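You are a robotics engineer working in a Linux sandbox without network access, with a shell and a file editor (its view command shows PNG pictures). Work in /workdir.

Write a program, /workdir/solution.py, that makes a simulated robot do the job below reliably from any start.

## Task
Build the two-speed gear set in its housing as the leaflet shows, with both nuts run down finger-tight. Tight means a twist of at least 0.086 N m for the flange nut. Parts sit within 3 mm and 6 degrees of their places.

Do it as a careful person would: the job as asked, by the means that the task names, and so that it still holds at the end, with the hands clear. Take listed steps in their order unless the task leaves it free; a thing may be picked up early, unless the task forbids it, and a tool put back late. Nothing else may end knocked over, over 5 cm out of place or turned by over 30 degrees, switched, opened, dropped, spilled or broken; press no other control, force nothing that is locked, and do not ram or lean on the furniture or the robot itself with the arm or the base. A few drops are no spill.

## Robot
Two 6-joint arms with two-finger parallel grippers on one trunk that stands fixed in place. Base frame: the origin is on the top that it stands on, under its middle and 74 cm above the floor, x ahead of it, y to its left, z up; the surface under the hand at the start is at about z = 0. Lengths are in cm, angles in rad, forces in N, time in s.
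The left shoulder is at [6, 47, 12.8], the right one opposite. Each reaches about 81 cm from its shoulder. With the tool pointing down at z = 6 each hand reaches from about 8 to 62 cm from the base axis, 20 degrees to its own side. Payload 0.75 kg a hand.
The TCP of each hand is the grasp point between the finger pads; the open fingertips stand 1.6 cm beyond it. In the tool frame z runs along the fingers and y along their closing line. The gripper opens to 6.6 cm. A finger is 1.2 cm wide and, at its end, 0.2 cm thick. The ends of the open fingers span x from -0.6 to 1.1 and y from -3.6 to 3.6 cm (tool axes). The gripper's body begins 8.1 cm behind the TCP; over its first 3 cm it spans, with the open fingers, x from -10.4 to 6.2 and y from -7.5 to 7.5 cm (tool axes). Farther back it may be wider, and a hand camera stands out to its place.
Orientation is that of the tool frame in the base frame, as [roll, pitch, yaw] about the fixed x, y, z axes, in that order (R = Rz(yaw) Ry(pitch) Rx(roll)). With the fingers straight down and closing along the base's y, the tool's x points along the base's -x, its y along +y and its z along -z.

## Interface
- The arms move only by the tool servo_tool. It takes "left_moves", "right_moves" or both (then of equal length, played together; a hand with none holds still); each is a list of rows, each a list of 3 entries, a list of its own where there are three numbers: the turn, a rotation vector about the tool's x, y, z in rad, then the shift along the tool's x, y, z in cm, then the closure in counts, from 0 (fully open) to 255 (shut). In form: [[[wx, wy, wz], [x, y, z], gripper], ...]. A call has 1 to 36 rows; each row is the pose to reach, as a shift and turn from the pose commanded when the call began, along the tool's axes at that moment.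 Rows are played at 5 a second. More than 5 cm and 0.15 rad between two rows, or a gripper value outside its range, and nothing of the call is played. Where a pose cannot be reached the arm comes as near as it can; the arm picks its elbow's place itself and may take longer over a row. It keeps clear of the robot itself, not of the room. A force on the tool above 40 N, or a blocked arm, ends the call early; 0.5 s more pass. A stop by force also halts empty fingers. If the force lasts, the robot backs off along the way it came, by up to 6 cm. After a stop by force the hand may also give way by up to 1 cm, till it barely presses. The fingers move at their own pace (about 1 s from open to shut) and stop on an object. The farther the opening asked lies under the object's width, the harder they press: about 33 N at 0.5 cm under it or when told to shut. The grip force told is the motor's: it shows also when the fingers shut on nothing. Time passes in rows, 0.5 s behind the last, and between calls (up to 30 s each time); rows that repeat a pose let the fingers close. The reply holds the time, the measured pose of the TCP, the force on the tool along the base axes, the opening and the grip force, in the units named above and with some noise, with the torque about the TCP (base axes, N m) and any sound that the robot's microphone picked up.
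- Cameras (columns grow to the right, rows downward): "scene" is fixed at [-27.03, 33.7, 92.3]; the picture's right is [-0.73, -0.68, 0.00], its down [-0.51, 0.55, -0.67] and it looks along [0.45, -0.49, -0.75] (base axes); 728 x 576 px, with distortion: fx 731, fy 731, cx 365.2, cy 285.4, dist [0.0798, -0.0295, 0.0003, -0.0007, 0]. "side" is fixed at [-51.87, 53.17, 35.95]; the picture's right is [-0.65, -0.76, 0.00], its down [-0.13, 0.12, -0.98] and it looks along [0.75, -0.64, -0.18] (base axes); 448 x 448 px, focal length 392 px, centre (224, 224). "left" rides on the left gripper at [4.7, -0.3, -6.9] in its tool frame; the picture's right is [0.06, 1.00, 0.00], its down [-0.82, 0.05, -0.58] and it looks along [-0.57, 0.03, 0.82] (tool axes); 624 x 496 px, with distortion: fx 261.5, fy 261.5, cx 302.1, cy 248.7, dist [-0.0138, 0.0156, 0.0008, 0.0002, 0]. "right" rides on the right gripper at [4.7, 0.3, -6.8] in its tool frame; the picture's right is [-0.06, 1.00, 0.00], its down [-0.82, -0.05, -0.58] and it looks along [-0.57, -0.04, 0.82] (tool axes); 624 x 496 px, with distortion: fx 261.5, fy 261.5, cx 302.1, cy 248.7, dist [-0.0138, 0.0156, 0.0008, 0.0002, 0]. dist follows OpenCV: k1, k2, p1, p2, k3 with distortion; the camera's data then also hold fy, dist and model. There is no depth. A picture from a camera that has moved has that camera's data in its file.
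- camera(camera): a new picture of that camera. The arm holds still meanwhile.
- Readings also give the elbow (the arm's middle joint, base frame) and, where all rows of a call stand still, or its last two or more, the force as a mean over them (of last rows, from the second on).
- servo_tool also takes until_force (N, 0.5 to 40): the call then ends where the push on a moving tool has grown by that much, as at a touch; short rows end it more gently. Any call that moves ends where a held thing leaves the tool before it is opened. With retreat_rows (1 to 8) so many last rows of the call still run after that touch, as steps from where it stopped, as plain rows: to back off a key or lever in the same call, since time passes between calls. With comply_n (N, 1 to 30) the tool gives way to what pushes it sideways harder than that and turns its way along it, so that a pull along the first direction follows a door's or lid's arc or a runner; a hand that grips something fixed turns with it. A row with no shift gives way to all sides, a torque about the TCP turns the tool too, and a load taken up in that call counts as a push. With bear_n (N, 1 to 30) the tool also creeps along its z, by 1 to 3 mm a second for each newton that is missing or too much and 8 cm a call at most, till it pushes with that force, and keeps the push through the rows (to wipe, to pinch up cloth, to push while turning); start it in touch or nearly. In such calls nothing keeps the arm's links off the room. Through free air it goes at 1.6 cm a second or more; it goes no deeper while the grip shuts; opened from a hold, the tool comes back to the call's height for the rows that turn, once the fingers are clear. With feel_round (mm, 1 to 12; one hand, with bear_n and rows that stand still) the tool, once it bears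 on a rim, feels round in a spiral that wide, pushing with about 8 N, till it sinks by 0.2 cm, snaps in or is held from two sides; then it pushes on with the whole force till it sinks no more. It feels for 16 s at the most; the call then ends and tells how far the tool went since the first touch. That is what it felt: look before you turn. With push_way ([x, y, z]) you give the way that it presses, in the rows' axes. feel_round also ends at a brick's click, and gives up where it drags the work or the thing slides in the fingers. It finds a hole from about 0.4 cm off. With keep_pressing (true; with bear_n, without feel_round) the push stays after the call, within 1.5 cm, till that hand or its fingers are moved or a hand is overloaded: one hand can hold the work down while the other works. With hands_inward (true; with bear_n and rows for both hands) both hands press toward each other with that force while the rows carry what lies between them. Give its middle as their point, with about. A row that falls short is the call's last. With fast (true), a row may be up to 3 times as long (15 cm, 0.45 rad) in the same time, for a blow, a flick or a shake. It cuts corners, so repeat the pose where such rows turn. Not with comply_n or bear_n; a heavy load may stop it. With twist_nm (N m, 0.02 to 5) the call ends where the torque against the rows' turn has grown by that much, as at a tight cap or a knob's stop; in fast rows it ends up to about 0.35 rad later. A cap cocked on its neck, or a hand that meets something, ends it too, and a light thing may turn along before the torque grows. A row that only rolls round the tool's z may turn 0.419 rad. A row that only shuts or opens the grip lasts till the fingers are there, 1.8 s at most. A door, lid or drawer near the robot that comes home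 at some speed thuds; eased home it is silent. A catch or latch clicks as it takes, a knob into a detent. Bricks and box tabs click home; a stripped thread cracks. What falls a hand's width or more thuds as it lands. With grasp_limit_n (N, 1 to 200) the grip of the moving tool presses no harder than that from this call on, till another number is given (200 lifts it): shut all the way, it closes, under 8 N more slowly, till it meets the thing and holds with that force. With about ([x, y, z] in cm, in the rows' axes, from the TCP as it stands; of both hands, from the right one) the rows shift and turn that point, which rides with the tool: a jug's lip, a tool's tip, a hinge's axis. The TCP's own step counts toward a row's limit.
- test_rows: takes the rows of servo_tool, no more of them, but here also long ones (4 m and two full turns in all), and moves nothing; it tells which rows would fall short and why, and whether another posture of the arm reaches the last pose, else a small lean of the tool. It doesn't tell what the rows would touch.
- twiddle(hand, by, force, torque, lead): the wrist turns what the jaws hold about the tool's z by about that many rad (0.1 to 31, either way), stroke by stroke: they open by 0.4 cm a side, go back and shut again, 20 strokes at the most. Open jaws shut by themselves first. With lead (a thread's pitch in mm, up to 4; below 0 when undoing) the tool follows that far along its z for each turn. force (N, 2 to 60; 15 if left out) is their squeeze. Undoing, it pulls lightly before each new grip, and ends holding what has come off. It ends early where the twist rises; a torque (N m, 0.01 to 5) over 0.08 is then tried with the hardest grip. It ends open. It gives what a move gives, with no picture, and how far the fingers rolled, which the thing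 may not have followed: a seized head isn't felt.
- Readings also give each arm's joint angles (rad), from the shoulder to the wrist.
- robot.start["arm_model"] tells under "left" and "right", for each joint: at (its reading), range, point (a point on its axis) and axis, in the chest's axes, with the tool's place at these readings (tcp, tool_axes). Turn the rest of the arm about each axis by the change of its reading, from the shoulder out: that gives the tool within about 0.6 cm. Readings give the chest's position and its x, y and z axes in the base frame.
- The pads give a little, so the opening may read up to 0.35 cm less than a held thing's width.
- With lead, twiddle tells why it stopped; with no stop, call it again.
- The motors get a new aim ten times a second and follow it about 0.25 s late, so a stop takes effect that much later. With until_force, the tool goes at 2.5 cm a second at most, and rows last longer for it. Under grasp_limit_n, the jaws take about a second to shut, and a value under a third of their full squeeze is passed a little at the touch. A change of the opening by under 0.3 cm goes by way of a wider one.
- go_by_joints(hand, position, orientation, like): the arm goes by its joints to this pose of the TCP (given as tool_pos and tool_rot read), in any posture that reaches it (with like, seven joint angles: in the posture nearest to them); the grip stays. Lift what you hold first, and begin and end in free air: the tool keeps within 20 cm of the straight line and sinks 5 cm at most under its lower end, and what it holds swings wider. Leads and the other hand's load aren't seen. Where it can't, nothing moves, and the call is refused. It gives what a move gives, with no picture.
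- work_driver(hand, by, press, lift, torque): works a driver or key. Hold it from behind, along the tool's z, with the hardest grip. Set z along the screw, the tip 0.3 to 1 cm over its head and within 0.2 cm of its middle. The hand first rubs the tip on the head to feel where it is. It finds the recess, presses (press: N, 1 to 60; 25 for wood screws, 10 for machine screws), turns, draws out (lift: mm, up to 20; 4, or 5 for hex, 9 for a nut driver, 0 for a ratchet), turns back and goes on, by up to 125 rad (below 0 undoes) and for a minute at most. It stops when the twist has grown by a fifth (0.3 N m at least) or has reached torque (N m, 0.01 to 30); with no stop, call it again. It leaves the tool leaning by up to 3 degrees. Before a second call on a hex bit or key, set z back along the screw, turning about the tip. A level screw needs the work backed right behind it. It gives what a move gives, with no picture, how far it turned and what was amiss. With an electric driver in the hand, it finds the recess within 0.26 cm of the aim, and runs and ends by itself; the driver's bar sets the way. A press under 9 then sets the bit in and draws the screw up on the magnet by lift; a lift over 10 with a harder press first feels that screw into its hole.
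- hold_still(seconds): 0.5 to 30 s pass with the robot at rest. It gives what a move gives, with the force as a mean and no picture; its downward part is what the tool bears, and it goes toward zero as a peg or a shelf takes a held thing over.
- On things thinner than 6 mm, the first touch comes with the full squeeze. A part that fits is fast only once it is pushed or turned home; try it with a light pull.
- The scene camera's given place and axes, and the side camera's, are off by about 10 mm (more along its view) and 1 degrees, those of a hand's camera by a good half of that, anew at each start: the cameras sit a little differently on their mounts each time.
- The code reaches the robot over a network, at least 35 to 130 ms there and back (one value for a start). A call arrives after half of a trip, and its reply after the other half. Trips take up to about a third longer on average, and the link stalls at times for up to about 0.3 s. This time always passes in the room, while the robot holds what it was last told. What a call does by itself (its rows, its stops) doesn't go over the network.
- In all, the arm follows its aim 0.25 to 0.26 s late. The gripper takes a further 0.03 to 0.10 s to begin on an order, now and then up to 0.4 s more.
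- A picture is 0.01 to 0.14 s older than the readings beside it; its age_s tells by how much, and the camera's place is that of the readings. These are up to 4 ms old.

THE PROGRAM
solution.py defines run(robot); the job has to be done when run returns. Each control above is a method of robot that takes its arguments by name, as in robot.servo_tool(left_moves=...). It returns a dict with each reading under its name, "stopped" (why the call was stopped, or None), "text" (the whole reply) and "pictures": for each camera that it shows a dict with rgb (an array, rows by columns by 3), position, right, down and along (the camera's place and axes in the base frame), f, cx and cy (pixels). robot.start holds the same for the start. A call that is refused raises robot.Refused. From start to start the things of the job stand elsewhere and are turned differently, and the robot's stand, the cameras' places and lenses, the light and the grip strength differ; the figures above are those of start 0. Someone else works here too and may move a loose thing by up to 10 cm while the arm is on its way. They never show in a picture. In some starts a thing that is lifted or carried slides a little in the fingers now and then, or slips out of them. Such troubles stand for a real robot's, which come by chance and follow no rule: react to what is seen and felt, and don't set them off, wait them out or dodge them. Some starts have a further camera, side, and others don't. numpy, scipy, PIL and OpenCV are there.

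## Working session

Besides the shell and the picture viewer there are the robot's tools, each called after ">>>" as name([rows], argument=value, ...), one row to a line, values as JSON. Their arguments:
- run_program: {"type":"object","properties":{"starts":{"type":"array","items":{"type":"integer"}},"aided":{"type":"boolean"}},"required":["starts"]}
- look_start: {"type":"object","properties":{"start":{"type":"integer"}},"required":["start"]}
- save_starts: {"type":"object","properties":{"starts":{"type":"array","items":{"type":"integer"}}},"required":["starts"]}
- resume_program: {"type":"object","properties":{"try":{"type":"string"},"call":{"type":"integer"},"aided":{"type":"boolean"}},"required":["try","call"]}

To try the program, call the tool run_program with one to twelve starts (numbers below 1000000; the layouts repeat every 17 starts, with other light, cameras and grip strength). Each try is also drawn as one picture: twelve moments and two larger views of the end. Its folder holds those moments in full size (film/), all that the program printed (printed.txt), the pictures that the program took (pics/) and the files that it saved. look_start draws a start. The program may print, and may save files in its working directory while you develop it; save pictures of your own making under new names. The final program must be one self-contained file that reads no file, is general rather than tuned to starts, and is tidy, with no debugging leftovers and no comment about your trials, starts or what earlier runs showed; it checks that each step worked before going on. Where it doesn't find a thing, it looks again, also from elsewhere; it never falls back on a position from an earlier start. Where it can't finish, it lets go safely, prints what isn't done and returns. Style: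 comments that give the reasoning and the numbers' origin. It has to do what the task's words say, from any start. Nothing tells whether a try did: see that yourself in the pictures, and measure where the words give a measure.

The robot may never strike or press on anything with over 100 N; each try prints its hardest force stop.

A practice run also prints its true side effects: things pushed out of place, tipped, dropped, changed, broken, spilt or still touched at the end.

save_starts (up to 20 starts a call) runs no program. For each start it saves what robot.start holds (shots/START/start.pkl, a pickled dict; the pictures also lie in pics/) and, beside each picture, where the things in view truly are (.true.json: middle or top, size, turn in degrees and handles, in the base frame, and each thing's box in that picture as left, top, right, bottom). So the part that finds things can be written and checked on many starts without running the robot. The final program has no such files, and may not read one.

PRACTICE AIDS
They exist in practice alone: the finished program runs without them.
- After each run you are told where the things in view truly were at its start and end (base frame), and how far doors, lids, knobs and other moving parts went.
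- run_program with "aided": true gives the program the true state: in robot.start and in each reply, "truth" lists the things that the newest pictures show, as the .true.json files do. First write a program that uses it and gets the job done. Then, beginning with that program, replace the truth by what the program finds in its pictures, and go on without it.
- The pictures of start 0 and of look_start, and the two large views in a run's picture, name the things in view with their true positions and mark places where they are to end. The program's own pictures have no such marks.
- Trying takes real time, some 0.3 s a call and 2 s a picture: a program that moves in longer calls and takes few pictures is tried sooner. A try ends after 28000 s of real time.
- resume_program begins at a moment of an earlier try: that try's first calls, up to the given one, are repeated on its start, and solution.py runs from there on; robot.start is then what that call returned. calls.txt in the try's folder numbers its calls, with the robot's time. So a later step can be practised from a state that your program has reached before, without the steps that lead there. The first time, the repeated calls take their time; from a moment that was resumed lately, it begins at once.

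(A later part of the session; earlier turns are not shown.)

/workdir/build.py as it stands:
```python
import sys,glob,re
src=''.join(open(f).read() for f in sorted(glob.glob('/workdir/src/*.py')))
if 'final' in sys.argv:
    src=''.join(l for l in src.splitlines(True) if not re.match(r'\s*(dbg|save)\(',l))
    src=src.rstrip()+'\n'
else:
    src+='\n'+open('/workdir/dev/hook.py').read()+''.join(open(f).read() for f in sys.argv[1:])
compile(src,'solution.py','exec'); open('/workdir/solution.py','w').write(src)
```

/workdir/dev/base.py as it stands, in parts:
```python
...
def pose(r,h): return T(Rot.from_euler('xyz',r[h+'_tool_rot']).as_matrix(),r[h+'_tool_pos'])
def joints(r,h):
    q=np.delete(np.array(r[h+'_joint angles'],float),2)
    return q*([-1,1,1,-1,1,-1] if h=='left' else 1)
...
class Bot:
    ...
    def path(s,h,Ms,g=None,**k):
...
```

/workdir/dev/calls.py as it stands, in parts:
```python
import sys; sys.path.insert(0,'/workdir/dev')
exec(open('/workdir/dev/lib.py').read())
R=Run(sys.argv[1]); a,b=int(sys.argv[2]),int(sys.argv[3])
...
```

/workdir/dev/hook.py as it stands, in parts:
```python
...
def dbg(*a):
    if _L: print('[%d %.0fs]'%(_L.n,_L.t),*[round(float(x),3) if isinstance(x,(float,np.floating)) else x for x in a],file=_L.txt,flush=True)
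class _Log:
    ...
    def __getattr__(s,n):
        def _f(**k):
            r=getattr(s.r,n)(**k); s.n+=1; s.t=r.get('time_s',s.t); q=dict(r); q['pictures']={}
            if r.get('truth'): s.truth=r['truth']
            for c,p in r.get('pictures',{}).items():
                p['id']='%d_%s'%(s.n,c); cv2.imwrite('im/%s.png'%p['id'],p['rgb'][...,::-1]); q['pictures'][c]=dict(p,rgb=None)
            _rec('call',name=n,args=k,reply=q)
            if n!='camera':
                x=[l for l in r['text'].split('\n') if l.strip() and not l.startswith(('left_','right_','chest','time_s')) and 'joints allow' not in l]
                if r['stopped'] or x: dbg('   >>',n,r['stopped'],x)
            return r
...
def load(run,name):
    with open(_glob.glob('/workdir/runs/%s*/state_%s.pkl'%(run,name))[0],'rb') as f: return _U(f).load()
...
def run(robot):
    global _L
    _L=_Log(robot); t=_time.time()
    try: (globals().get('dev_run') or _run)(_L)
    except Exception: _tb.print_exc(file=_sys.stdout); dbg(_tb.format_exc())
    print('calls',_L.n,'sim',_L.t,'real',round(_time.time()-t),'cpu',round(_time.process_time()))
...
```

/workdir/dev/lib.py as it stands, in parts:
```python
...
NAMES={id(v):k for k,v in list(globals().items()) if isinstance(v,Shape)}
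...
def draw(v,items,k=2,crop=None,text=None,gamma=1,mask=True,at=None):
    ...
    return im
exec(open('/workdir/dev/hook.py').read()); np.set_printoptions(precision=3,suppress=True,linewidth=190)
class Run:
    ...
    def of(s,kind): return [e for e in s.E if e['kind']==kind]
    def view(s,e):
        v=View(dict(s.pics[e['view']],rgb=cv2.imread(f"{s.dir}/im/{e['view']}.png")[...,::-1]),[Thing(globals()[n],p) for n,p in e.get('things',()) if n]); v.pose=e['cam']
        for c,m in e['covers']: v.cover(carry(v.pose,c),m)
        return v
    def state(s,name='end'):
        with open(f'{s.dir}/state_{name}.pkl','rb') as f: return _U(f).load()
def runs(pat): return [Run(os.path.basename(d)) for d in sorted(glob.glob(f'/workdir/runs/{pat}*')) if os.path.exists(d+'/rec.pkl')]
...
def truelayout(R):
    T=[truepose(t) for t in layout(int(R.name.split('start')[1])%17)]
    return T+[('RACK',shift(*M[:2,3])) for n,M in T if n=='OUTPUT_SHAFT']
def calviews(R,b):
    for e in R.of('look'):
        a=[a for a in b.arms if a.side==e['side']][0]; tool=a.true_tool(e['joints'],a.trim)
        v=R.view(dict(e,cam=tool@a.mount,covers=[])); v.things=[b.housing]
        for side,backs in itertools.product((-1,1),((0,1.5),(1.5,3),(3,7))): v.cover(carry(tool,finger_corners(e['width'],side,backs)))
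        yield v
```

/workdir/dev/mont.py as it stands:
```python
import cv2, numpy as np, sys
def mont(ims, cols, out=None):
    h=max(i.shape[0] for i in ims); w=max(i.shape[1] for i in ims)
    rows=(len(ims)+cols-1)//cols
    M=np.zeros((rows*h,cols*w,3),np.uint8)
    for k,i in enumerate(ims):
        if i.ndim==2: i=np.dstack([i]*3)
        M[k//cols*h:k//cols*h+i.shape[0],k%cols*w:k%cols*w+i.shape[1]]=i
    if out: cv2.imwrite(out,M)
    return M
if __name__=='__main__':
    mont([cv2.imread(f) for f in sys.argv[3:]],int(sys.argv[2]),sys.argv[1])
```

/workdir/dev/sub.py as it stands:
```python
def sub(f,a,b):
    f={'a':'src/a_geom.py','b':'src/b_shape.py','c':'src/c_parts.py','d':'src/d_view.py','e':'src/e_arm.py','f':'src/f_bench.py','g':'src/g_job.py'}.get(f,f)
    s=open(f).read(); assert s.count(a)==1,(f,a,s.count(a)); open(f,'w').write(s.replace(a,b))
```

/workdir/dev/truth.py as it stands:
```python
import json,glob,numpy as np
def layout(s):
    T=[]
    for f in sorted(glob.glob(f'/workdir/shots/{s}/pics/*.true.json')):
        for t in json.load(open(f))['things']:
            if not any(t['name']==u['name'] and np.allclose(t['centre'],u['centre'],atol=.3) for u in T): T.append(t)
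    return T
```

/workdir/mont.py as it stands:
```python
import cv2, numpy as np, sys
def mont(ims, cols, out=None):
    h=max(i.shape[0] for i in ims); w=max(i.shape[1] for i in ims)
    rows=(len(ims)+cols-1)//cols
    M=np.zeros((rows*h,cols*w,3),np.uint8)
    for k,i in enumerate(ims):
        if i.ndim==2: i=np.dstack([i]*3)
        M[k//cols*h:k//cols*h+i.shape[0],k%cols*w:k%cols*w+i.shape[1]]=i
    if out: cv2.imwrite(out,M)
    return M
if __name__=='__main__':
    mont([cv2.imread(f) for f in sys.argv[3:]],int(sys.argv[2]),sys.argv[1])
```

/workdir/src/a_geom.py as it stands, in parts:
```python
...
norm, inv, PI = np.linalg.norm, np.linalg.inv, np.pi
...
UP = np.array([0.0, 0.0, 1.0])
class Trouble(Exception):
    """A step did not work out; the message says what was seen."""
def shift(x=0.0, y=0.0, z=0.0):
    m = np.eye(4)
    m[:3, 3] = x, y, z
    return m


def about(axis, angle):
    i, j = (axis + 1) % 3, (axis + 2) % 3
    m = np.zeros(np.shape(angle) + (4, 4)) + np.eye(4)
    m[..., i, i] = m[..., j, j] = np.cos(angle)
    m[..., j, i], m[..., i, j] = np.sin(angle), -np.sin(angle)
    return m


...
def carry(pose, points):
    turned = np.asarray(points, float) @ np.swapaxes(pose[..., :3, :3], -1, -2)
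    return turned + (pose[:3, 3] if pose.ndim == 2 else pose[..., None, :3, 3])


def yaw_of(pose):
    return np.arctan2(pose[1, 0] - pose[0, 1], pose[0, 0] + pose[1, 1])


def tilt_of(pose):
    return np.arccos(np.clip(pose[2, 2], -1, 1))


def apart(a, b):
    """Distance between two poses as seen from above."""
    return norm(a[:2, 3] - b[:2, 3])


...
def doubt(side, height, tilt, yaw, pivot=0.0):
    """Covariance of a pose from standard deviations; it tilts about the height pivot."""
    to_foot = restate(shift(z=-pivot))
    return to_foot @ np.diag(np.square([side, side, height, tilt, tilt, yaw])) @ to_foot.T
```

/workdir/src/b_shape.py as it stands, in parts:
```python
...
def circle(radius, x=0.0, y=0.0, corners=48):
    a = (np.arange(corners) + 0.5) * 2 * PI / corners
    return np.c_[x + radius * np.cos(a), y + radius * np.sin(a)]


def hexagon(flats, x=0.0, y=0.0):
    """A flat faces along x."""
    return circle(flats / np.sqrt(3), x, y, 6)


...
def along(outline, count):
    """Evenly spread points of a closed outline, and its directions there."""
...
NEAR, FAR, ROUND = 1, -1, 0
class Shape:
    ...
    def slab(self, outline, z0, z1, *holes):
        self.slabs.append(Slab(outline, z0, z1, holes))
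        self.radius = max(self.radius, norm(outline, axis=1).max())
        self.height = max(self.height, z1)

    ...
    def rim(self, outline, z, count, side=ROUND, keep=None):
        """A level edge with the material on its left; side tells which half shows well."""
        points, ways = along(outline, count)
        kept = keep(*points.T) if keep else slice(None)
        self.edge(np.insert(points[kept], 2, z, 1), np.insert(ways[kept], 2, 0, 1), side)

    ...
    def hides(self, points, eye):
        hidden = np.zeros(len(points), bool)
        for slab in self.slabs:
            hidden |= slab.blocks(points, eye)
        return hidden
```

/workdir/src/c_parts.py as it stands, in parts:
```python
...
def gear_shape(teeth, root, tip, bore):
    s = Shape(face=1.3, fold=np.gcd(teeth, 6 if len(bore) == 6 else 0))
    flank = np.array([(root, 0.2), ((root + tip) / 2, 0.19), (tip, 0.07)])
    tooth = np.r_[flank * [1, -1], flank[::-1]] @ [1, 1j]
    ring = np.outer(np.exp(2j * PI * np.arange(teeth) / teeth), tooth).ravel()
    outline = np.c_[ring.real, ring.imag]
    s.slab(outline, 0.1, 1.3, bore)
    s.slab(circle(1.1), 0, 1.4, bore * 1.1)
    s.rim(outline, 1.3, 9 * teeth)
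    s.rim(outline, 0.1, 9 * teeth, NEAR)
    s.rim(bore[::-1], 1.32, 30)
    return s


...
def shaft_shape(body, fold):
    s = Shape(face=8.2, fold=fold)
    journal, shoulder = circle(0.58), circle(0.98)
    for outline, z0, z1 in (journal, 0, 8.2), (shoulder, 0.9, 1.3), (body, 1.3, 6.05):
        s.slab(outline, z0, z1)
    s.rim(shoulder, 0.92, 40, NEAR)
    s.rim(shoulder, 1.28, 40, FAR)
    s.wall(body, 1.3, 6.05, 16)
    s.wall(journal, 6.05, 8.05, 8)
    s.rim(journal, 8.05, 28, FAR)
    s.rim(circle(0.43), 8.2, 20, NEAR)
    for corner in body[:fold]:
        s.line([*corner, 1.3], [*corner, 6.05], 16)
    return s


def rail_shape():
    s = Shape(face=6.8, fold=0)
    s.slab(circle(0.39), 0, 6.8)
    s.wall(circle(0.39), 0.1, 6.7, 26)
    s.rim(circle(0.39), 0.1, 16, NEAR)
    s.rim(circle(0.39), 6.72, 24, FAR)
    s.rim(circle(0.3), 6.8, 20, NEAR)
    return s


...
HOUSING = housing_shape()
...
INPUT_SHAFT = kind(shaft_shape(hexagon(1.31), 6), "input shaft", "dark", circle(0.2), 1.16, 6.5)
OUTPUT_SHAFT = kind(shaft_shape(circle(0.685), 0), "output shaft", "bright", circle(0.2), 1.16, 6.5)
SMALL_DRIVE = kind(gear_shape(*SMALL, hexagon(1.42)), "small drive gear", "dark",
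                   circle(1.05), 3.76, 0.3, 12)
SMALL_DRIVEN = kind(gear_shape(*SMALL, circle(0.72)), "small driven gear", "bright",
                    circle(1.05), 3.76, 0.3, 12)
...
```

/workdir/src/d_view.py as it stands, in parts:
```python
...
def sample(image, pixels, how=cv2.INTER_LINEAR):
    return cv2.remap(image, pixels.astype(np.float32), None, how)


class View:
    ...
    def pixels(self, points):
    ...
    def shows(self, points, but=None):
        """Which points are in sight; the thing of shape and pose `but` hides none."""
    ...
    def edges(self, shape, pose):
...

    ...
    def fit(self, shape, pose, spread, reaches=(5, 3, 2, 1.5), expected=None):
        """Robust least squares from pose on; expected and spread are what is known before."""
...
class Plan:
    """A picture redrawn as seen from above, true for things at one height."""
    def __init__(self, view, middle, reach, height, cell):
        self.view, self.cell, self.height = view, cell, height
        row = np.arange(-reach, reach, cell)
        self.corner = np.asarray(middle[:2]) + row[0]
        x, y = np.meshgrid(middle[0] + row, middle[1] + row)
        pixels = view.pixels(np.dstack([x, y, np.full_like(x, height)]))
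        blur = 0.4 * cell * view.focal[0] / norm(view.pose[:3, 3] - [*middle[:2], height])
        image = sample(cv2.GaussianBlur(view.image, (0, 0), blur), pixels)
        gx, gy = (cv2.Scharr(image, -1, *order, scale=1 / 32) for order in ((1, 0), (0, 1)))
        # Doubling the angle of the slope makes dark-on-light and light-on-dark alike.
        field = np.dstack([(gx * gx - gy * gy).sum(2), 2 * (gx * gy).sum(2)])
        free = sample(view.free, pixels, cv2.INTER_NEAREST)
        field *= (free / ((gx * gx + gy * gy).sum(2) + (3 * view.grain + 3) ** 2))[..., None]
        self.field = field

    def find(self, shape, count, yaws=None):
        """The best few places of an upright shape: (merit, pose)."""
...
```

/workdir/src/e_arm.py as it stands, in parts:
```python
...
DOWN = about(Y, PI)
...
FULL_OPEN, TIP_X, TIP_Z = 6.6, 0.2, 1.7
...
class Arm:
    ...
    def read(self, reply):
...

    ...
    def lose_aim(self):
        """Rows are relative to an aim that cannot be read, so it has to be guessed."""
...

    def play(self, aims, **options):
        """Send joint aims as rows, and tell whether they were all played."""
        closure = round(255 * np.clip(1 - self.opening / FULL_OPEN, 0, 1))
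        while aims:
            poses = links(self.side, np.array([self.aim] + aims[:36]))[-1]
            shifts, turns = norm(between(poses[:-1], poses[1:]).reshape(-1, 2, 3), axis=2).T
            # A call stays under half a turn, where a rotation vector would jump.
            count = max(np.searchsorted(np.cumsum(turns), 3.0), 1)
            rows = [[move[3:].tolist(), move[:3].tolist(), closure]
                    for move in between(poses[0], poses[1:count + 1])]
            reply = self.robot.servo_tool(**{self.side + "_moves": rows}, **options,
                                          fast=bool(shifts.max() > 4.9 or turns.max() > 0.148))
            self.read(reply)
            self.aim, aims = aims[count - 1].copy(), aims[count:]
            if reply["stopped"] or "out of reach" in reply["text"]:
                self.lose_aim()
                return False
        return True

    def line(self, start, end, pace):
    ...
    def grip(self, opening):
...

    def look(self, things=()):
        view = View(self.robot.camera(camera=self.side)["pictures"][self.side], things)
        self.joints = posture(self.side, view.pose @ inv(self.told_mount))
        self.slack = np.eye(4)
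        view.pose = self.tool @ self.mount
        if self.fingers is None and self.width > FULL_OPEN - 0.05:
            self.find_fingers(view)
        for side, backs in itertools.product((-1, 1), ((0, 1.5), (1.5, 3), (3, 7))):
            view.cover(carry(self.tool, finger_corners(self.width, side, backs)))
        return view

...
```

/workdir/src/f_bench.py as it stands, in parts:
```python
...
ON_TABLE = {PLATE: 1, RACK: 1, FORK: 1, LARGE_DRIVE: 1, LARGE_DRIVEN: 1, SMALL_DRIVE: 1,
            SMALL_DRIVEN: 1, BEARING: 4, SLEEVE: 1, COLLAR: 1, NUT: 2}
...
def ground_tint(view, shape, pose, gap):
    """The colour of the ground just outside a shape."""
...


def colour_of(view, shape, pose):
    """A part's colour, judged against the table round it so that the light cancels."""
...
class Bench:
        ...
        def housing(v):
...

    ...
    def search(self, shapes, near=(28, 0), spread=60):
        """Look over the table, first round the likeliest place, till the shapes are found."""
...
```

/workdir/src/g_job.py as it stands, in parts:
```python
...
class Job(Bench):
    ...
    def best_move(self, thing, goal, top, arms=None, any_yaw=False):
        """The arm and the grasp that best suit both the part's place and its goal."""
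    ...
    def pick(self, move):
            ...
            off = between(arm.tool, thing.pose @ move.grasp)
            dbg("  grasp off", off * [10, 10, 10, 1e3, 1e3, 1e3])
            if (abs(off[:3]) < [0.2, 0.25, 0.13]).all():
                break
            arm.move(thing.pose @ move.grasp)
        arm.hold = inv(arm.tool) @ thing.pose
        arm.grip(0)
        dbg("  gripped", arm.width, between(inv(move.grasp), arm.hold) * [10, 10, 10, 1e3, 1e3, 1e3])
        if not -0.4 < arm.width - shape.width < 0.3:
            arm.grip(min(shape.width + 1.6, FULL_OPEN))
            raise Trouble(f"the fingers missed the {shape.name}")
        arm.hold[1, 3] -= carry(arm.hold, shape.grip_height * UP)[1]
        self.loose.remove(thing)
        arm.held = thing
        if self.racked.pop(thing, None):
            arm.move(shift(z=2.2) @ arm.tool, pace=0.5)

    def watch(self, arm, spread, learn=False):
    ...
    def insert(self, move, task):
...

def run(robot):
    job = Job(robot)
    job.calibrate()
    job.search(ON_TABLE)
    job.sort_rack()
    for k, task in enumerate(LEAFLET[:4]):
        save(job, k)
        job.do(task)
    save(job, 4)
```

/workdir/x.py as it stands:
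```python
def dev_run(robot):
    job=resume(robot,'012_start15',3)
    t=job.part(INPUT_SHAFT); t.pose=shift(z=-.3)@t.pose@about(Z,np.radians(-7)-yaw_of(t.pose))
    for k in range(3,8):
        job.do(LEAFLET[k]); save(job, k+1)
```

View /workdir/runs/018_start15/film.png

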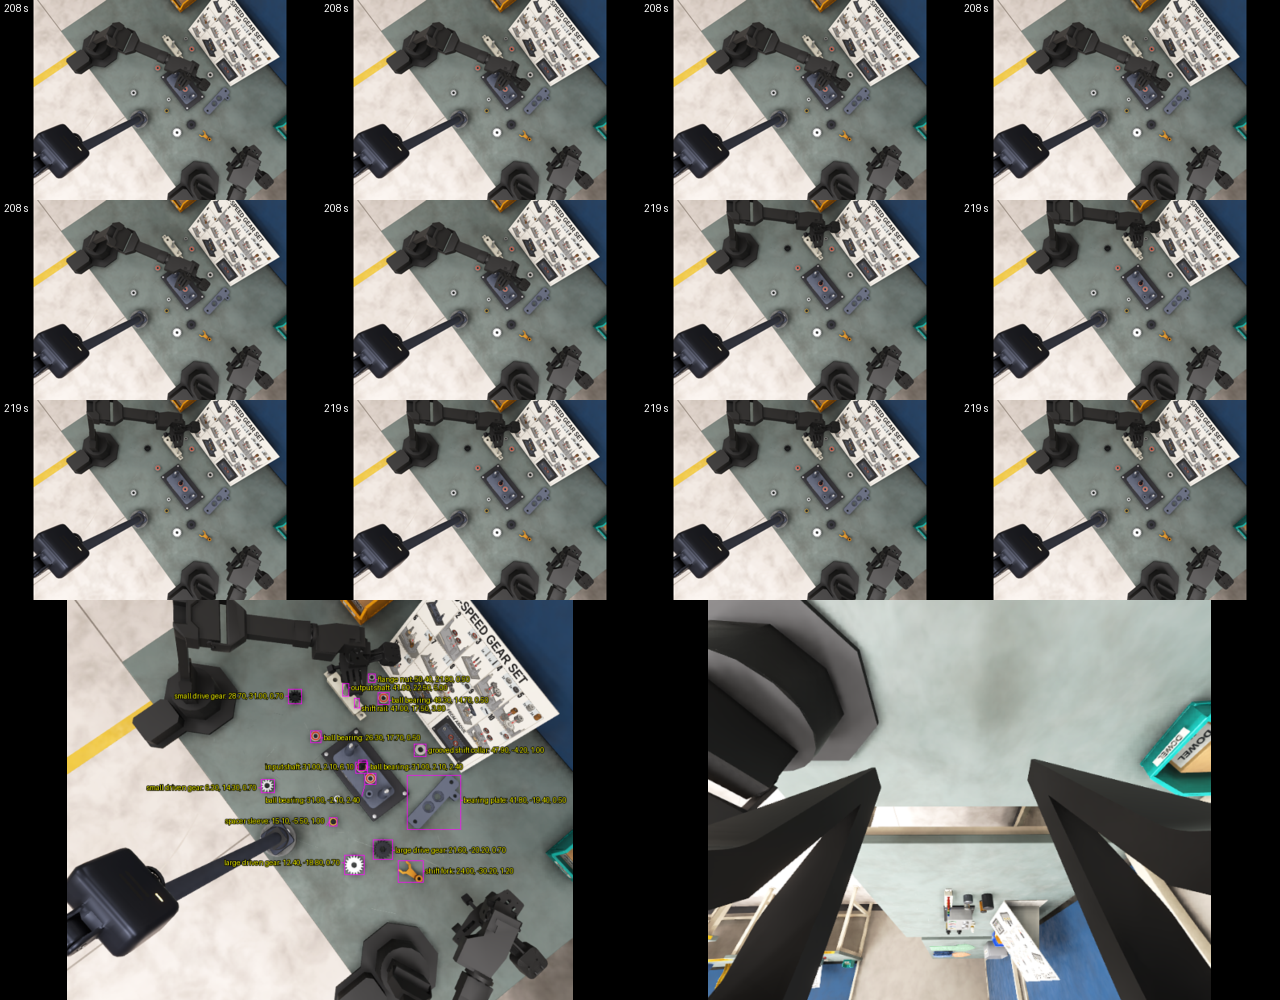

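```bash
cd /workdir && python - <<'E'
exec(open('dev/sub.py').read())
sub('g',"""        if self.racked.pop(thing, None):
            arm.move(shift(z=2.2) @ arm.tool, pace=0.5)
""","""        arm.move(shift(z=2.2) @ arm.tool, pace=0.7)
        arm.check_hold()
""")
sub('g',"""        if not -0.4 < arm.width - shape.width < 0.3:
            arm.grip(min(shape.width + 1.6, FULL_OPEN))
            raise Trouble(f"the fingers missed the {shape.name}")
        arm.hold[1, 3] -= carry(arm.hold, shape.grip_height * UP)[1]
        self.loose.remove(thing)
        arm.held = thing
""","""        arm.hold[1, 3] -= carry(arm.hold, shape.grip_height * UP)[1]
        self.loose.remove(thing)
        arm.held = thing
        arm.check_hold()
""")
sub('e',"""    def look(self, things=()):""","""    def holds(self):
        \"\"\"The pads give, so the opening reads up to 0.35 cm under the part's width.\"\"\"
        return -0.4 < self.width - self.held.shape.width < 0.3

    def check_hold(self):
        if not self.holds():
            raise Trouble(f"the {self.held.shape.name} is not in the fingers")

    def look(self, things=()):""")
sub('e',"""            if reply["stopped"] or "out of reach" in reply["text"]:
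                self.lose_aim()
""","""            if reply["stopped"] or "out of reach" in reply["text"]:
                self.lose_aim()
                if "commanded pose is now the measured one" in reply["text"]:
                    self.aim = self.joints.copy()
""")
s=open('src/g_job.py').read()
a=s.index("    def do("); b=s.index("def run(")
s=s[:a]+'''    def recover(self):
        for arm in self.arms:
            if arm.held and not arm.holds():
                self.loose.append(arm.held)
                arm.grip(min(arm.held.shape.width + 1.6, FULL_OPEN))
                arm.held = None
            elif arm.held:
                raise Trouble("still holding")

    def do(self, task):
        goal = self.goal(task)
        for _ in range(4):
            try:
                self.search([task.shape])
                move = min((self.best_move(thing, goal, task.gates[0], any_yaw=task.shape is INPUT_SHAFT) for thing in self.loose
                            if thing.shape is task.shape), key=lambda move: move.cost)
                dbg("STEP", task.shape.name, move.arm.side, move.cost, "pitch", tilt_of(move.grasp @ DOWN), "place", np.degrees(yaw_of(move.goal @ move.grasp @ DOWN)))
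                self.pick(move)
                self.insert(move, task)
                return
            except Trouble as trouble:
                dbg("TROUBLE", trouble)
                self.recover()
        raise Trouble("gave up")


'''+s[b:]
open('src/g_job.py','w').write(s)
sub('dev/hook.py',"except Exception: _tb.print_exc(file=_sys.stdout); dbg(_tb.format_exc())","except Exception as e: m=' > '.join('%s:%d'%(f.name,f.lineno) for f in _tb.extract_tb(e.__traceback__))+' '+repr(e); print(m); dbg('EXC',m)")
sub('dev/hook.py',"dbg('   >>',n,r['stopped'],x)","dbg('   >>',n,x or r['stopped'])")
E
python build.py x.py
```

```text
(no output)
```

>>> resume_program(try="012_start15", call=137, aided=true)

```text
start 15: the program ran to its end; ended at 310 s after 69 calls; force stops 0; side effects: none; picture: runs/019_start15/film.png
truly, at the start (base frame, cm): ball bearing middle [26.3, 17.7, 0.5], turned -66.0 degrees; ball bearing middle [25.7, 41.5, 0.5], turned 41.0 degrees; ball bearing middle [49.3, 14.7, 0.5], turned -120.0 degrees; ball bearing middle [21.4, 31.6, 0.5], turned -40.0 degrees; input shaft middle [41.0, 27.5, 5.0], turned -25.0 degrees; output shaft middle [41.0, 22.5, 5.0], turned -12.0 degrees; small drive gear middle [28.7, 31.0, 0.7], turned 87.0 degrees; large driven gear middle [12.4, -18.8, 0.7], turned 32.0 degrees; large drive gear middle [21.6, -20.2, 0.7], turned 57.0 degrees; small driven gear middle [6.3, 14.3, 0.7], turned 126.0 degrees; spacer sleeve middle [15.1, -5.5, 1.0], turned -38.0 degrees; grooved shift collar middle [47.9, -4.2, 1.0], turned -163.0 degrees; shift fork middle [24.0, -30.2, 1.2], turned -77.0 degrees; shift rail middle [41.0, 17.5, 3.8], turned 92.0 degrees; bearing plate middle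 [41.8, -19.4, 0.5], turned 10.0 degrees; flange nut middle [50.4, 21.8, 0.5], turned 91.0 degrees
truly, at the end (base frame, cm): ball bearing middle [26.3, 17.7, 0.5], turned -66.0 degrees; ball bearing middle [31.0, 2.1, 2.4], turned 158.0 degrees; ball bearing middle [49.3, 14.7, 0.5], turned -120.0 degrees; ball bearing middle [31.0, -2.1, 2.4], turned -134.0 degrees; input shaft middle [31.0, 2.1, 6.1], turned -7.0 degrees; output shaft middle [31.0, -2.1, 6.1], turned -74.0 degrees; small drive gear middle [28.7, 31.0, 0.7], turned 87.0 degrees; large driven gear middle [12.4, -18.8, 0.7], turned 32.0 degrees; large drive gear middle [21.6, -20.2, 0.7], turned 57.0 degrees; small driven gear middle [6.3, 14.3, 0.7], turned 126.0 degrees; spacer sleeve middle [15.1, -5.5, 1.0], turned -38.0 degrees; grooved shift collar middle [47.9, -4.2, 1.0], turned -163.0 degrees; shift fork middle [24.0, -30.2, 1.2], turned -77.0 degrees; shift rail middle [41.0, 17.5, 3.8], turned 92.0 degrees; bearing plate middle [41.8, -19.4, 0.5], turned 10.0 degrees; flange nut middle [50.4, 21.8, 0.5], turned 91.0 degrees
run:1491 > dev_run:1504 > do:1418 Trouble('gave up')
calls 69 sim 310.1 real 125 cpu 6
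```

```bash
cd /workdir && ./lg 019 | grep -v -e fly -e 'grasp off'
```

```text
[2 0s] STEP output shaft left 0.645 pitch 0.0 place -89.77
[4 211s] examine [(0.84, 92, ([ 0.15, 0.03, 0.01, -0. , 0. , -0. ]))]
[6 214s] examine [(0.78, 91, ([-0.03, -0.05, 0.02, -0.01, -0. , 0. ]))]
[7 215s] gripped 1.06 [0.1 0.4 -1.1 -3.0 2.5 3.6]
[10 221s] sight 0.929 198 [-0.3 0.9 0.2 -0.3 -1.7 -0.4]
[10 221s] held 0.767 60 [0.7 0.5 0.6 5.0 -9.4 0.0] 1.06
[11 223s] bring 3.25 [1.4 -0.8 0.6 -1.6 -0.4 2.6] 1.06
[12 223s] sight 0.922 193 [-0.1 0.8 -0.1 -0.2 -1.1 0.2]
[12 223s] held 0.767 60 [-0.3 0.2 0.0 2.8 3.6 -0.0] 1.06
[13 225s] bring 2.2 [1.5 0.3 5.2 0.0 -12.0 3.1] 1.06
[14 231s] wiggle 2.4 [-0.7 0.9 0.5 -2.1 -0.1 2.1] 1.06
[15 232s] bring 1.7 [1.2 0.3 5.5 -0.6 -9.2 1.1] 1.06
[16 232s] sight 0.93 187 [-0.0 0.9 0.2 0.0 -0.7 -0.6]
[16 232s] held 0.85 60 [0.5 -0.3 0.3 -3.6 -8.4 -0.0] 1.06
[19 236s] sight 0.911 224 [-0.3 0.8 0.2 0.2 -1.5 0.2]
[19 236s] seated 0.804 92 [0.8 -0.6 3.0 -3.4 -14.7 1.9] -59.66
[19 236s] TRUTH ['output shaft [31.0, -2.1] z[2.0, 10.2] tilt0 yaw-74.0']
[19 236s] STATE 4
[19 236s] STEP small drive gear left 0.535 pitch 0.0 place -67.0
[21 238s] examine []
[21 238s] TROUBLE the small drive gear is not where it was seen
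[35 259s] found small drive gear [29.5 31.2 -0.1] 0.639
[35 259s] STEP small drive gear left 0.535 pitch 0.0 place -67.0
[37 262s] examine []
[37 262s] TROUBLE the small drive gear is not where it was seen
[51 284s] found small drive gear [29.5 31.1 -0.1] 0.673
[51 284s] STEP small drive gear left 0.535 pitch 0.0 place -67.0
[53 286s] examine []
[53 286s] TROUBLE the small drive gear is not where it was seen
[67 308s] found small drive gear [29.5 31.1 -0.1] 0.696
[67 308s] STEP small drive gear left 0.535 pitch 0.0 place -67.0
[69 310s] examine []
[69 310s] TROUBLE the small drive gear is not where it was seen
[69 310s] EXC run:1491 > dev_run:1504 > do:1418 Trouble('gave up')
```

```bash
cd /workdir && G=0.7 C=3 python dev/show.py 019 3.3 235,60,385,260 21r 21 19 12 6 4; cat > t.py <<'E'
import sys; sys.path.insert(0,'dev')
exec(open('dev/lib.py').read())
R=Run('019')
for e in R.of('fit'):
    if e['call']==21: print(e['shape'],e['fit'][1:3],e['fit'][0][:3,3])
E
python t.py
```

```text
(no output)
```

View /workdir/v/a.png

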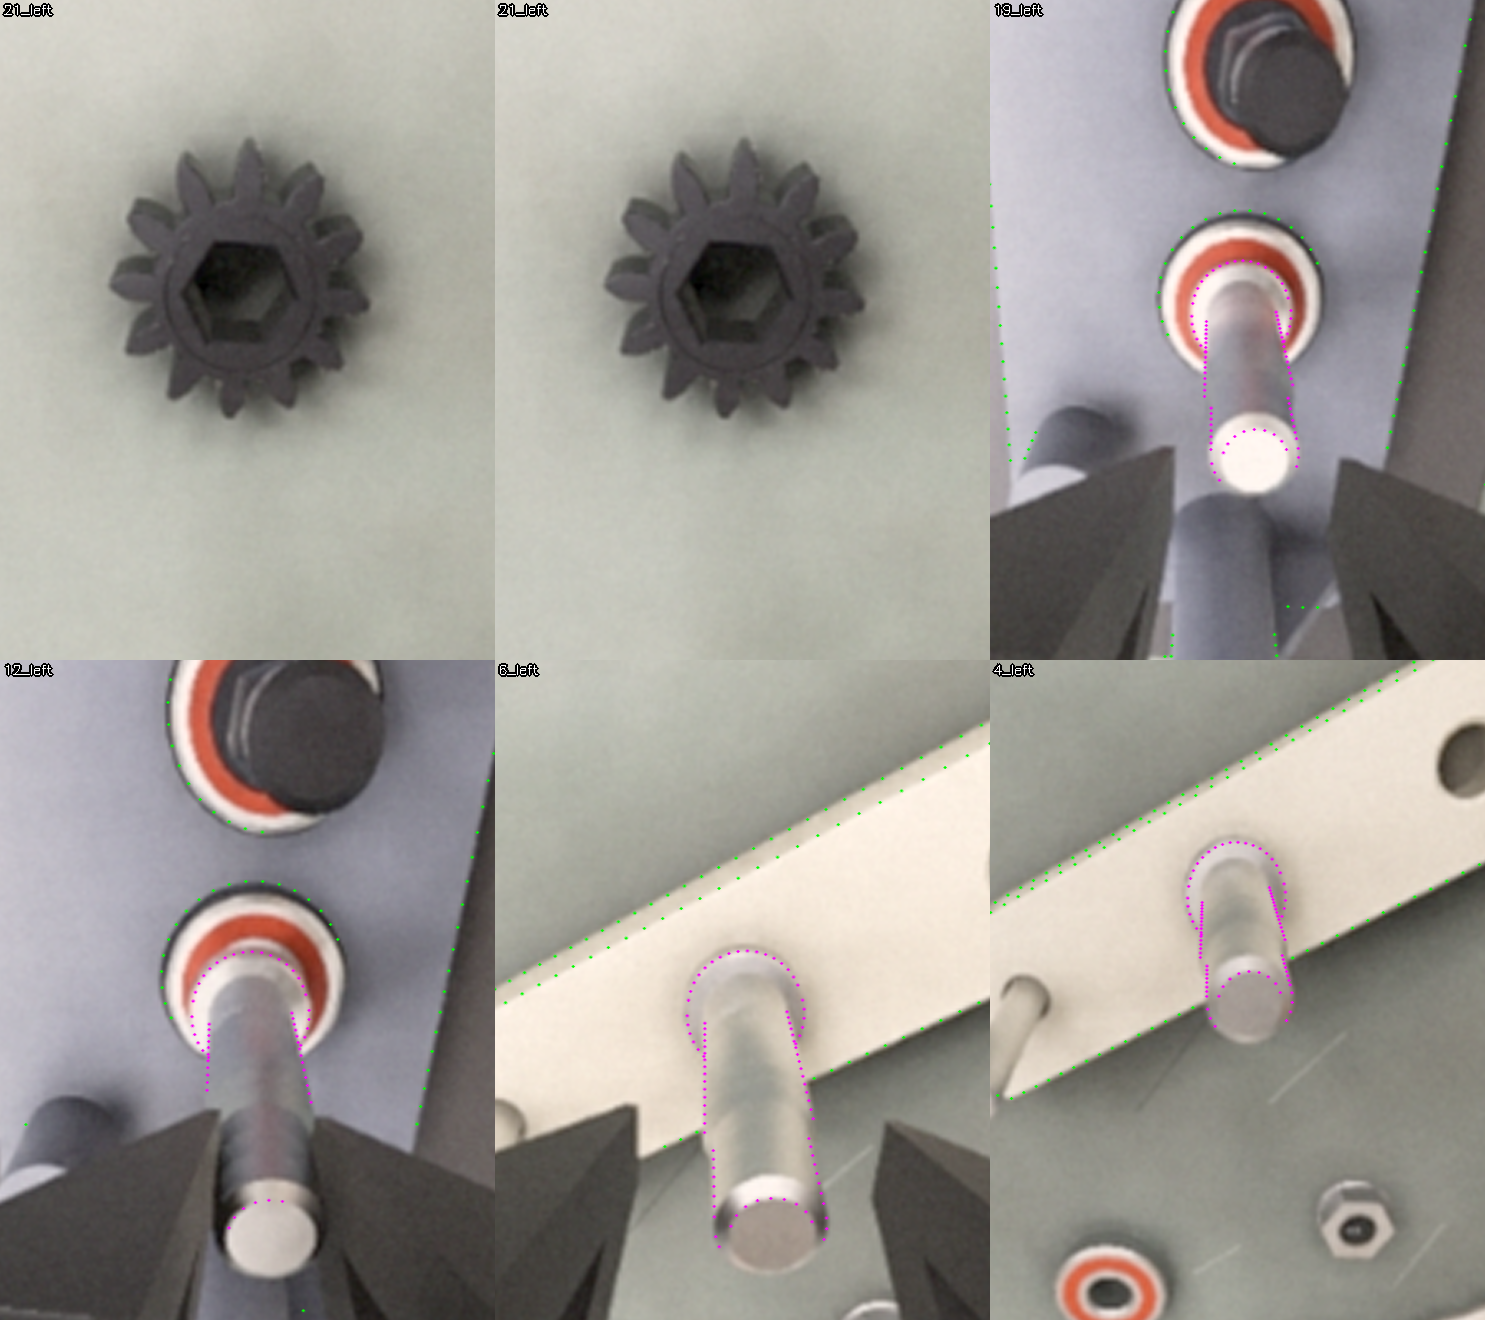

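```bash
cd /workdir && cat > t.py <<'E'
import sys; sys.path.insert(0,'dev')
exec(open('dev/lib.py').read())
R=Run('019'); b=R.state(4); arm=b.arms[0]
e=[e for e in R.of('look') if e['call']==21][0]; v=R.view(e); v.things=[t for t in b.things if t.shape is not SMALL_DRIVE]
s=SMALL_DRIVE
plan=Plan(v,(29.5,31.2),8,s.face,.125)
for m,p in plan.find(s,2):
    print(m,p[:3,3],np.degrees(yaw_of(p)),ground_tint(v,s,p,.1+.15*s.radius)-arm.table_tint,colour_of(v,s,p))
    for y in (0,PI/6):
        f=v.fit(s,p@about(Z,y),doubt(.5,.2,.01,.2),(4,3,2,1.5)); print(f.share,f.count,f.pose[:3,3],np.degrees(yaw_of(f.pose)),v.grain)
    break
a=norm(plan.field,axis=2); 
mont([draw(v,[(s,f.pose)],6,600,gamma=.5),cv2.resize((a*255).astype('u1'),(600,600))],2,'v/a.png')
E
python t.py
```

```text
0.2303689420223236 [29.25 30.95  0.  ] 25.000001154466787 [-0.098  0.013  0.003] dark
0.6589595375722543 173 [29.312 30.946  0.135] 27.098329197041085 0.92576146
0.6091954022988506 174 [29.313 30.947  0.135] 57.05589416387829 0.92576146
```

View /workdir/v/a.png

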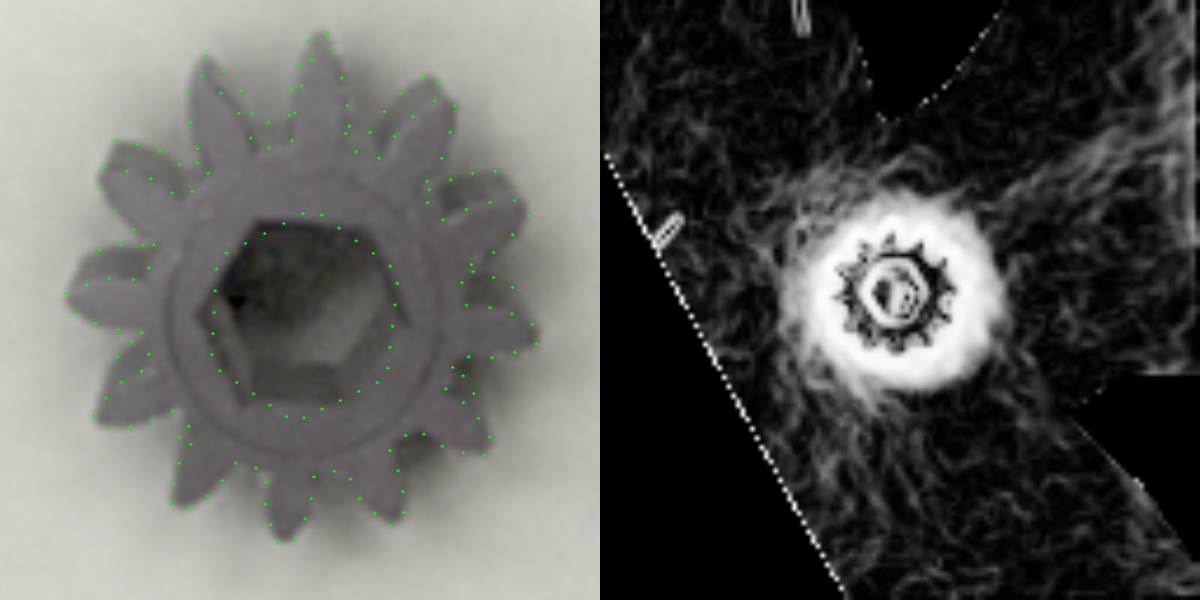

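```bash
cd /workdir && python - <<'E'
exec(open('dev/sub.py').read())
sub('c',"""    s.rim(outline, 1.3, 9 * teeth)
    s.rim(outline, 0.1, 9 * teeth, NEAR)
    s.rim(bore[::-1], 1.32, 30)
""","""    for z, side in (1.3, ROUND), (0.1, NEAR):
        s.rim(outline, z, 11 * teeth, side, keep=lambda x, y: np.hypot(x, y) > root + 0.2)
    s.rim(bore[::-1], 1.4, 30)
""")
s=open('src/c_parts.py').read().replace("hexagon(1.42)","hexagon(1.52)").replace("circle(0.72)), \"","circle(0.76)), \"").replace("bore * 1.1","bore"); open('src/c_parts.py','w').write(s)
sub('c',"(journal, 0, 8.2), (shoulder","(journal, 0, 8.05), (shoulder")
sub('c',"s.slab(circle(0.39), 0, 6.8)","s.slab(circle(0.39), 0, 6.72)")
sub('d',"""        gx, gy = (cv2.Scharr(image, -1,""","""        image -= cv2.GaussianBlur(image, (0, 0), 2.5)  # soft shadows are no edges
        gx, gy = (cv2.Scharr(image, -1,""")
sub('d',"(3 * view.grain + 3) ** 2","(2 * view.grain + 2) ** 2")
E
cat > dev/det.py <<'E'
import sys; sys.path.insert(0,'/workdir/dev')
exec(open('/workdir/dev/lib.py').read())
cv2.setNumThreads(1)
def work(name):
    R=Run(name); out=[]
    st=sorted(glob.glob(R.dir+'/state_*'))
    if not st: return out
    b=R.state(st[0].split('state_')[1][:-4]); T=truelayout(R)
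    V=list(zip(R.of('look'),calviews(R,b)))
    tt={a.side:np.nanmedian([ground_tint(v,HOUSING,b.housing.pose,2.5) for e,v in V if e['side']==a.side][:5],0) for a in b.arms}
    for e,v in V:
        if e['width']<6.5: continue
        ray=v.pose[:3,:3]@[0,-.35,1]; middle=v.pose[:3,3]-ray*v.pose[2,3]/ray[2]; plans={}
        for shape in ON_TABLE:
            key=shape.face,.125 if shape.radius<3 else .25; n=NAMES[id(shape)]
            if key not in plans: plans[key]=Plan(v,middle,25,*key)
            hit=set()
            for rank,(merit,pose) in enumerate(plans[key].find(shape,8 if shape.radius<3 else 2)):
                d=norm(v.pose[:3,3]-pose[:3,3])
                if merit<.15 or d>48: continue
                fit=v.fit(shape,pose,doubt(.5,.2,.01,.2),(4,3,2,1.5))
                if fit.share<.45: continue
                whole=len(shape.edges((inv(fit.pose)@v.pose)[:3,3])[0])
                k=min(range(len(T)),key=lambda k:apart(T[k][1],fit.pose)-(T[k][0]==n)); near=T[k][0] if apart(T[k][1],fit.pose)<1.8 else ''
                if near==n: hit.add(k)
                corners=np.vstack([s.outline for s in shape.slabs]).astype('f4'); P,W=along(cv2.convexHull(corners)[:,0],60); rings=[]
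                for gap in (.1+.15*shape.radius,1.2,None):
                    if gap: Q=np.insert(P+gap*W[:,::-1]*[1,-1],2,0,1); Q=Q[~shape.hides(Q,(inv(fit.pose)@v.pose)[:3,3])]
                    else: Q=shape.patch
                    Q=carry(fit.pose,Q); Q=Q[v.shows(Q)]
                    if len(Q): r,g,bl=np.log(sample(v.image,v.pixels(Q)[None])[0]+3).T; rings.append(np.c_[g,r-g,bl-g])
                    else: rings.append(np.zeros((1,3))+9)
                out.append(dict(run=R.name,view=e['view'],cam=v.pose,n=n,near=near,rank=rank,merit=merit,d=d,share=fit.share,vis=fit.count/whole,pose=fit.pose,rings=rings,tt=tt[e['side']],col=colour_of(v,shape,fit.pose),true=T[k][1]))
            for k,(m,M) in enumerate(T):
                if m==n and k not in hit and norm(v.pose[:3,3]-M[:3,3])<42 and abs(M[:2,3]-middle[:2]).max()<23:
                    vis=len(v.edges(shape,M)[0])/len(shape.edges((inv(M)@v.pose)[:3,3])[0])
                    if vis>.9: out.append(dict(run=R.name,view=e['view'],cam=v.pose,n=n,near='MISS',pose=M,d=norm(v.pose[:3,3]-M[:3,3]),vis=vis))
    return out
if __name__=='__main__':
    from multiprocessing import Pool
    names=[r.name for p in sys.argv[1:] for r in runs(p)]
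    with Pool(2) as p: O=sum(p.map(work,names,1),[])
    pickle.dump(O,open('/workdir/v/det.pkl','wb')); print(len(O))
E
time OMP_NUM_THREADS=1 python dev/det.py 009 010 011
cat > dev/det2.py <<'E'
import sys; sys.path.insert(0,'/workdir/dev')
exec(open('/workdir/dev/lib.py').read()); np.set_printoptions(precision=2)
O=pickle.load(open('/workdir/v/det.pkl','rb'))
def bare(o,k=0):
    _,r,b=(o['rings'][k]-o['tt']).T; return np.mean((abs(r+b)<.07)&(abs(r-b)<.18))
# the second nut
for run in {o['run'] for o in O}:
    c=[o for o in O if o['run']==run and o['n']=='NUT' and o['near']=='' and bare(o)>.7]
    if c:
        b=max(c,key=lambda a:sum(o['share']**4 for o in c if apart(a['pose'],o['pose'])<1.5))
        for o in O:
            if o['run']==run and o['near']=='' and apart(o['pose'],b['pose'])<1.8: o['near']='NUT'
ims=[]; RR={}
def pic(o,t):
    R=RR.get(o['run']) or RR.setdefault(o['run'],Run(o['run'])); v=R.view(dict(o,covers=[])); s=globals()[o['n']]
    ims.append(draw(v,[(s,o['pose'])],min(4,max(1,o['d']/s.radius/4.5)),170,t,gamma=.7))
for s in ON_TABLE:
    n=NAMES[id(s)]; A=[o for o in O if o['n']==n]; tr=[o for o in A if o['near']==n and o['vis']>.9 and o['d']<42]
    fa=sorted([o for o in A if o['near'] not in(n,'MISS') and o['vis']>.7 and o['col']==s.colour and bare(o)>.5 and o['d']<45],key=lambda o:-o['share'])
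    P=lambda f:np.percentile([f(o) for o in tr],[5,20,50])
    print(n,len(tr),'miss',sum(o['near']=='MISS' for o in A),'badcol',sum(o['col']!=s.colour for o in tr),'merit',P(lambda o:o['merit']),'share',P(lambda o:o['share']),'bare',P(bare))
    print('     false',[(o['near'][:7],round(float(o['share']),2),round(o['merit'],2),round(float(bare(o)),1),round(o['d'])) for o in fa[:5]])
    for o in fa[:2]: pic(o,'F %s %.2f'%(n,o['share']))
    for o in sorted([o for o in A if o['near']=='MISS'],key=lambda o:o['d'])[:2]: pic(o,'M %s %d'%(n,o['d']))
mont(ims,8,'/workdir/v/a.png')
E
python dev/det2.py
```

```text
3063
PLATE 16 miss 0 badcol 0 merit [0.65 0.7  0.79] share [0.82 0.85 0.88] bare [0.97 1.   1.  ]
     false [('', 0.53, 0.36, 0.9, 37)]
RACK 33 miss 11 badcol 0 merit [0.64 0.66 0.7 ] share [0.52 0.76 0.85] bare [0.9  0.94 0.98]
     false [('RAIL', 0.67, 0.74, 1.0, 38), ('RAIL', 0.58, 0.72, 0.9, 39), ('', 0.56, 0.59, 0.7, 44), ('', 0.56, 0.58, 0.7, 44), ('', 0.55, 0.62, 0.8, 36)]
FORK 21 miss 1 badcol 0 merit [0.75 0.77 0.81] share [0.8  0.9  0.92] bare [0.96 0.98 1.  ]
     false []
LARGE_DRIVE 30 miss 1 badcol 0 merit [0.37 0.5  0.55] share [0.68 0.73 0.78] bare [0.95 0.98 1.  ]
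     false []
LARGE_DRIVEN 35 miss 0 badcol 0 merit [0.57 0.65 0.71] share [0.66 0.77 0.81] bare [0.91 0.96 1.  ]
     false []
SMALL_DRIVE 38 miss 1 badcol 0 merit [0.31 0.35 0.49] share [0.54 0.65 0.75] bare [0.99 1.   1.  ]
     false []
SMALL_DRIVEN 40 miss 1 badcol 0 merit [0.56 0.63 0.75] share [0.68 0.76 0.81] bare [0.94 0.98 1.  ]
     false []
BEARING 172 miss 0 badcol 6 merit [0.37 0.83 0.93] share [0.55 0.82 0.9 ] bare [0.9  0.95 0.98]
     false []
SLEEVE 59 miss 0 badcol 1 merit [0.49 0.68 0.81] share [0.55 0.65 0.86] bare [0.79 0.95 0.95]
     false [('FORK', 0.65, 0.56, 0.6, 42), ('FORK', 0.64, 0.45, 0.8, 33), ('FORK', 0.63, 0.66, 0.8, 33), ('FORK', 0.59, 0.71, 1.0, 32), ('FORK', 0.54, 0.65, 0.9, 37)]
COLLAR 46 miss 0 badcol 2 merit [0.39 0.74 0.88] share [0.53 0.84 0.95] bare [0.97 1.   1.  ]
     false [('', 0.63, 0.53, 1.0, 43), ('', 0.62, 0.31, 1.0, 40), ('NUT', 0.6, 0.56, 1.0, 29), ('NUT', 0.55, 0.55, 1.0, 33), ('BEARING', 0.54, 0.5, 1.0, 38)]
NUT 112 miss 1 badcol 1 merit [0.74 0.84 0.89] share [0.62 0.87 0.93] bare [0.96 1.   1.  ]
     false [('BEARING', 0.91, 0.85, 0.6, 36), ('BEARING', 0.91, 0.85, 0.5, 35), ('BEARING', 0.91, 0.86, 0.5, 32), ('BEARING', 0.91, 0.85, 0.6, 33), ('BEARING', 0.9, 0.83, 0.6, 35)]
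real	4m7.044s
user	7m20.556s
sys	0m3.408s
```

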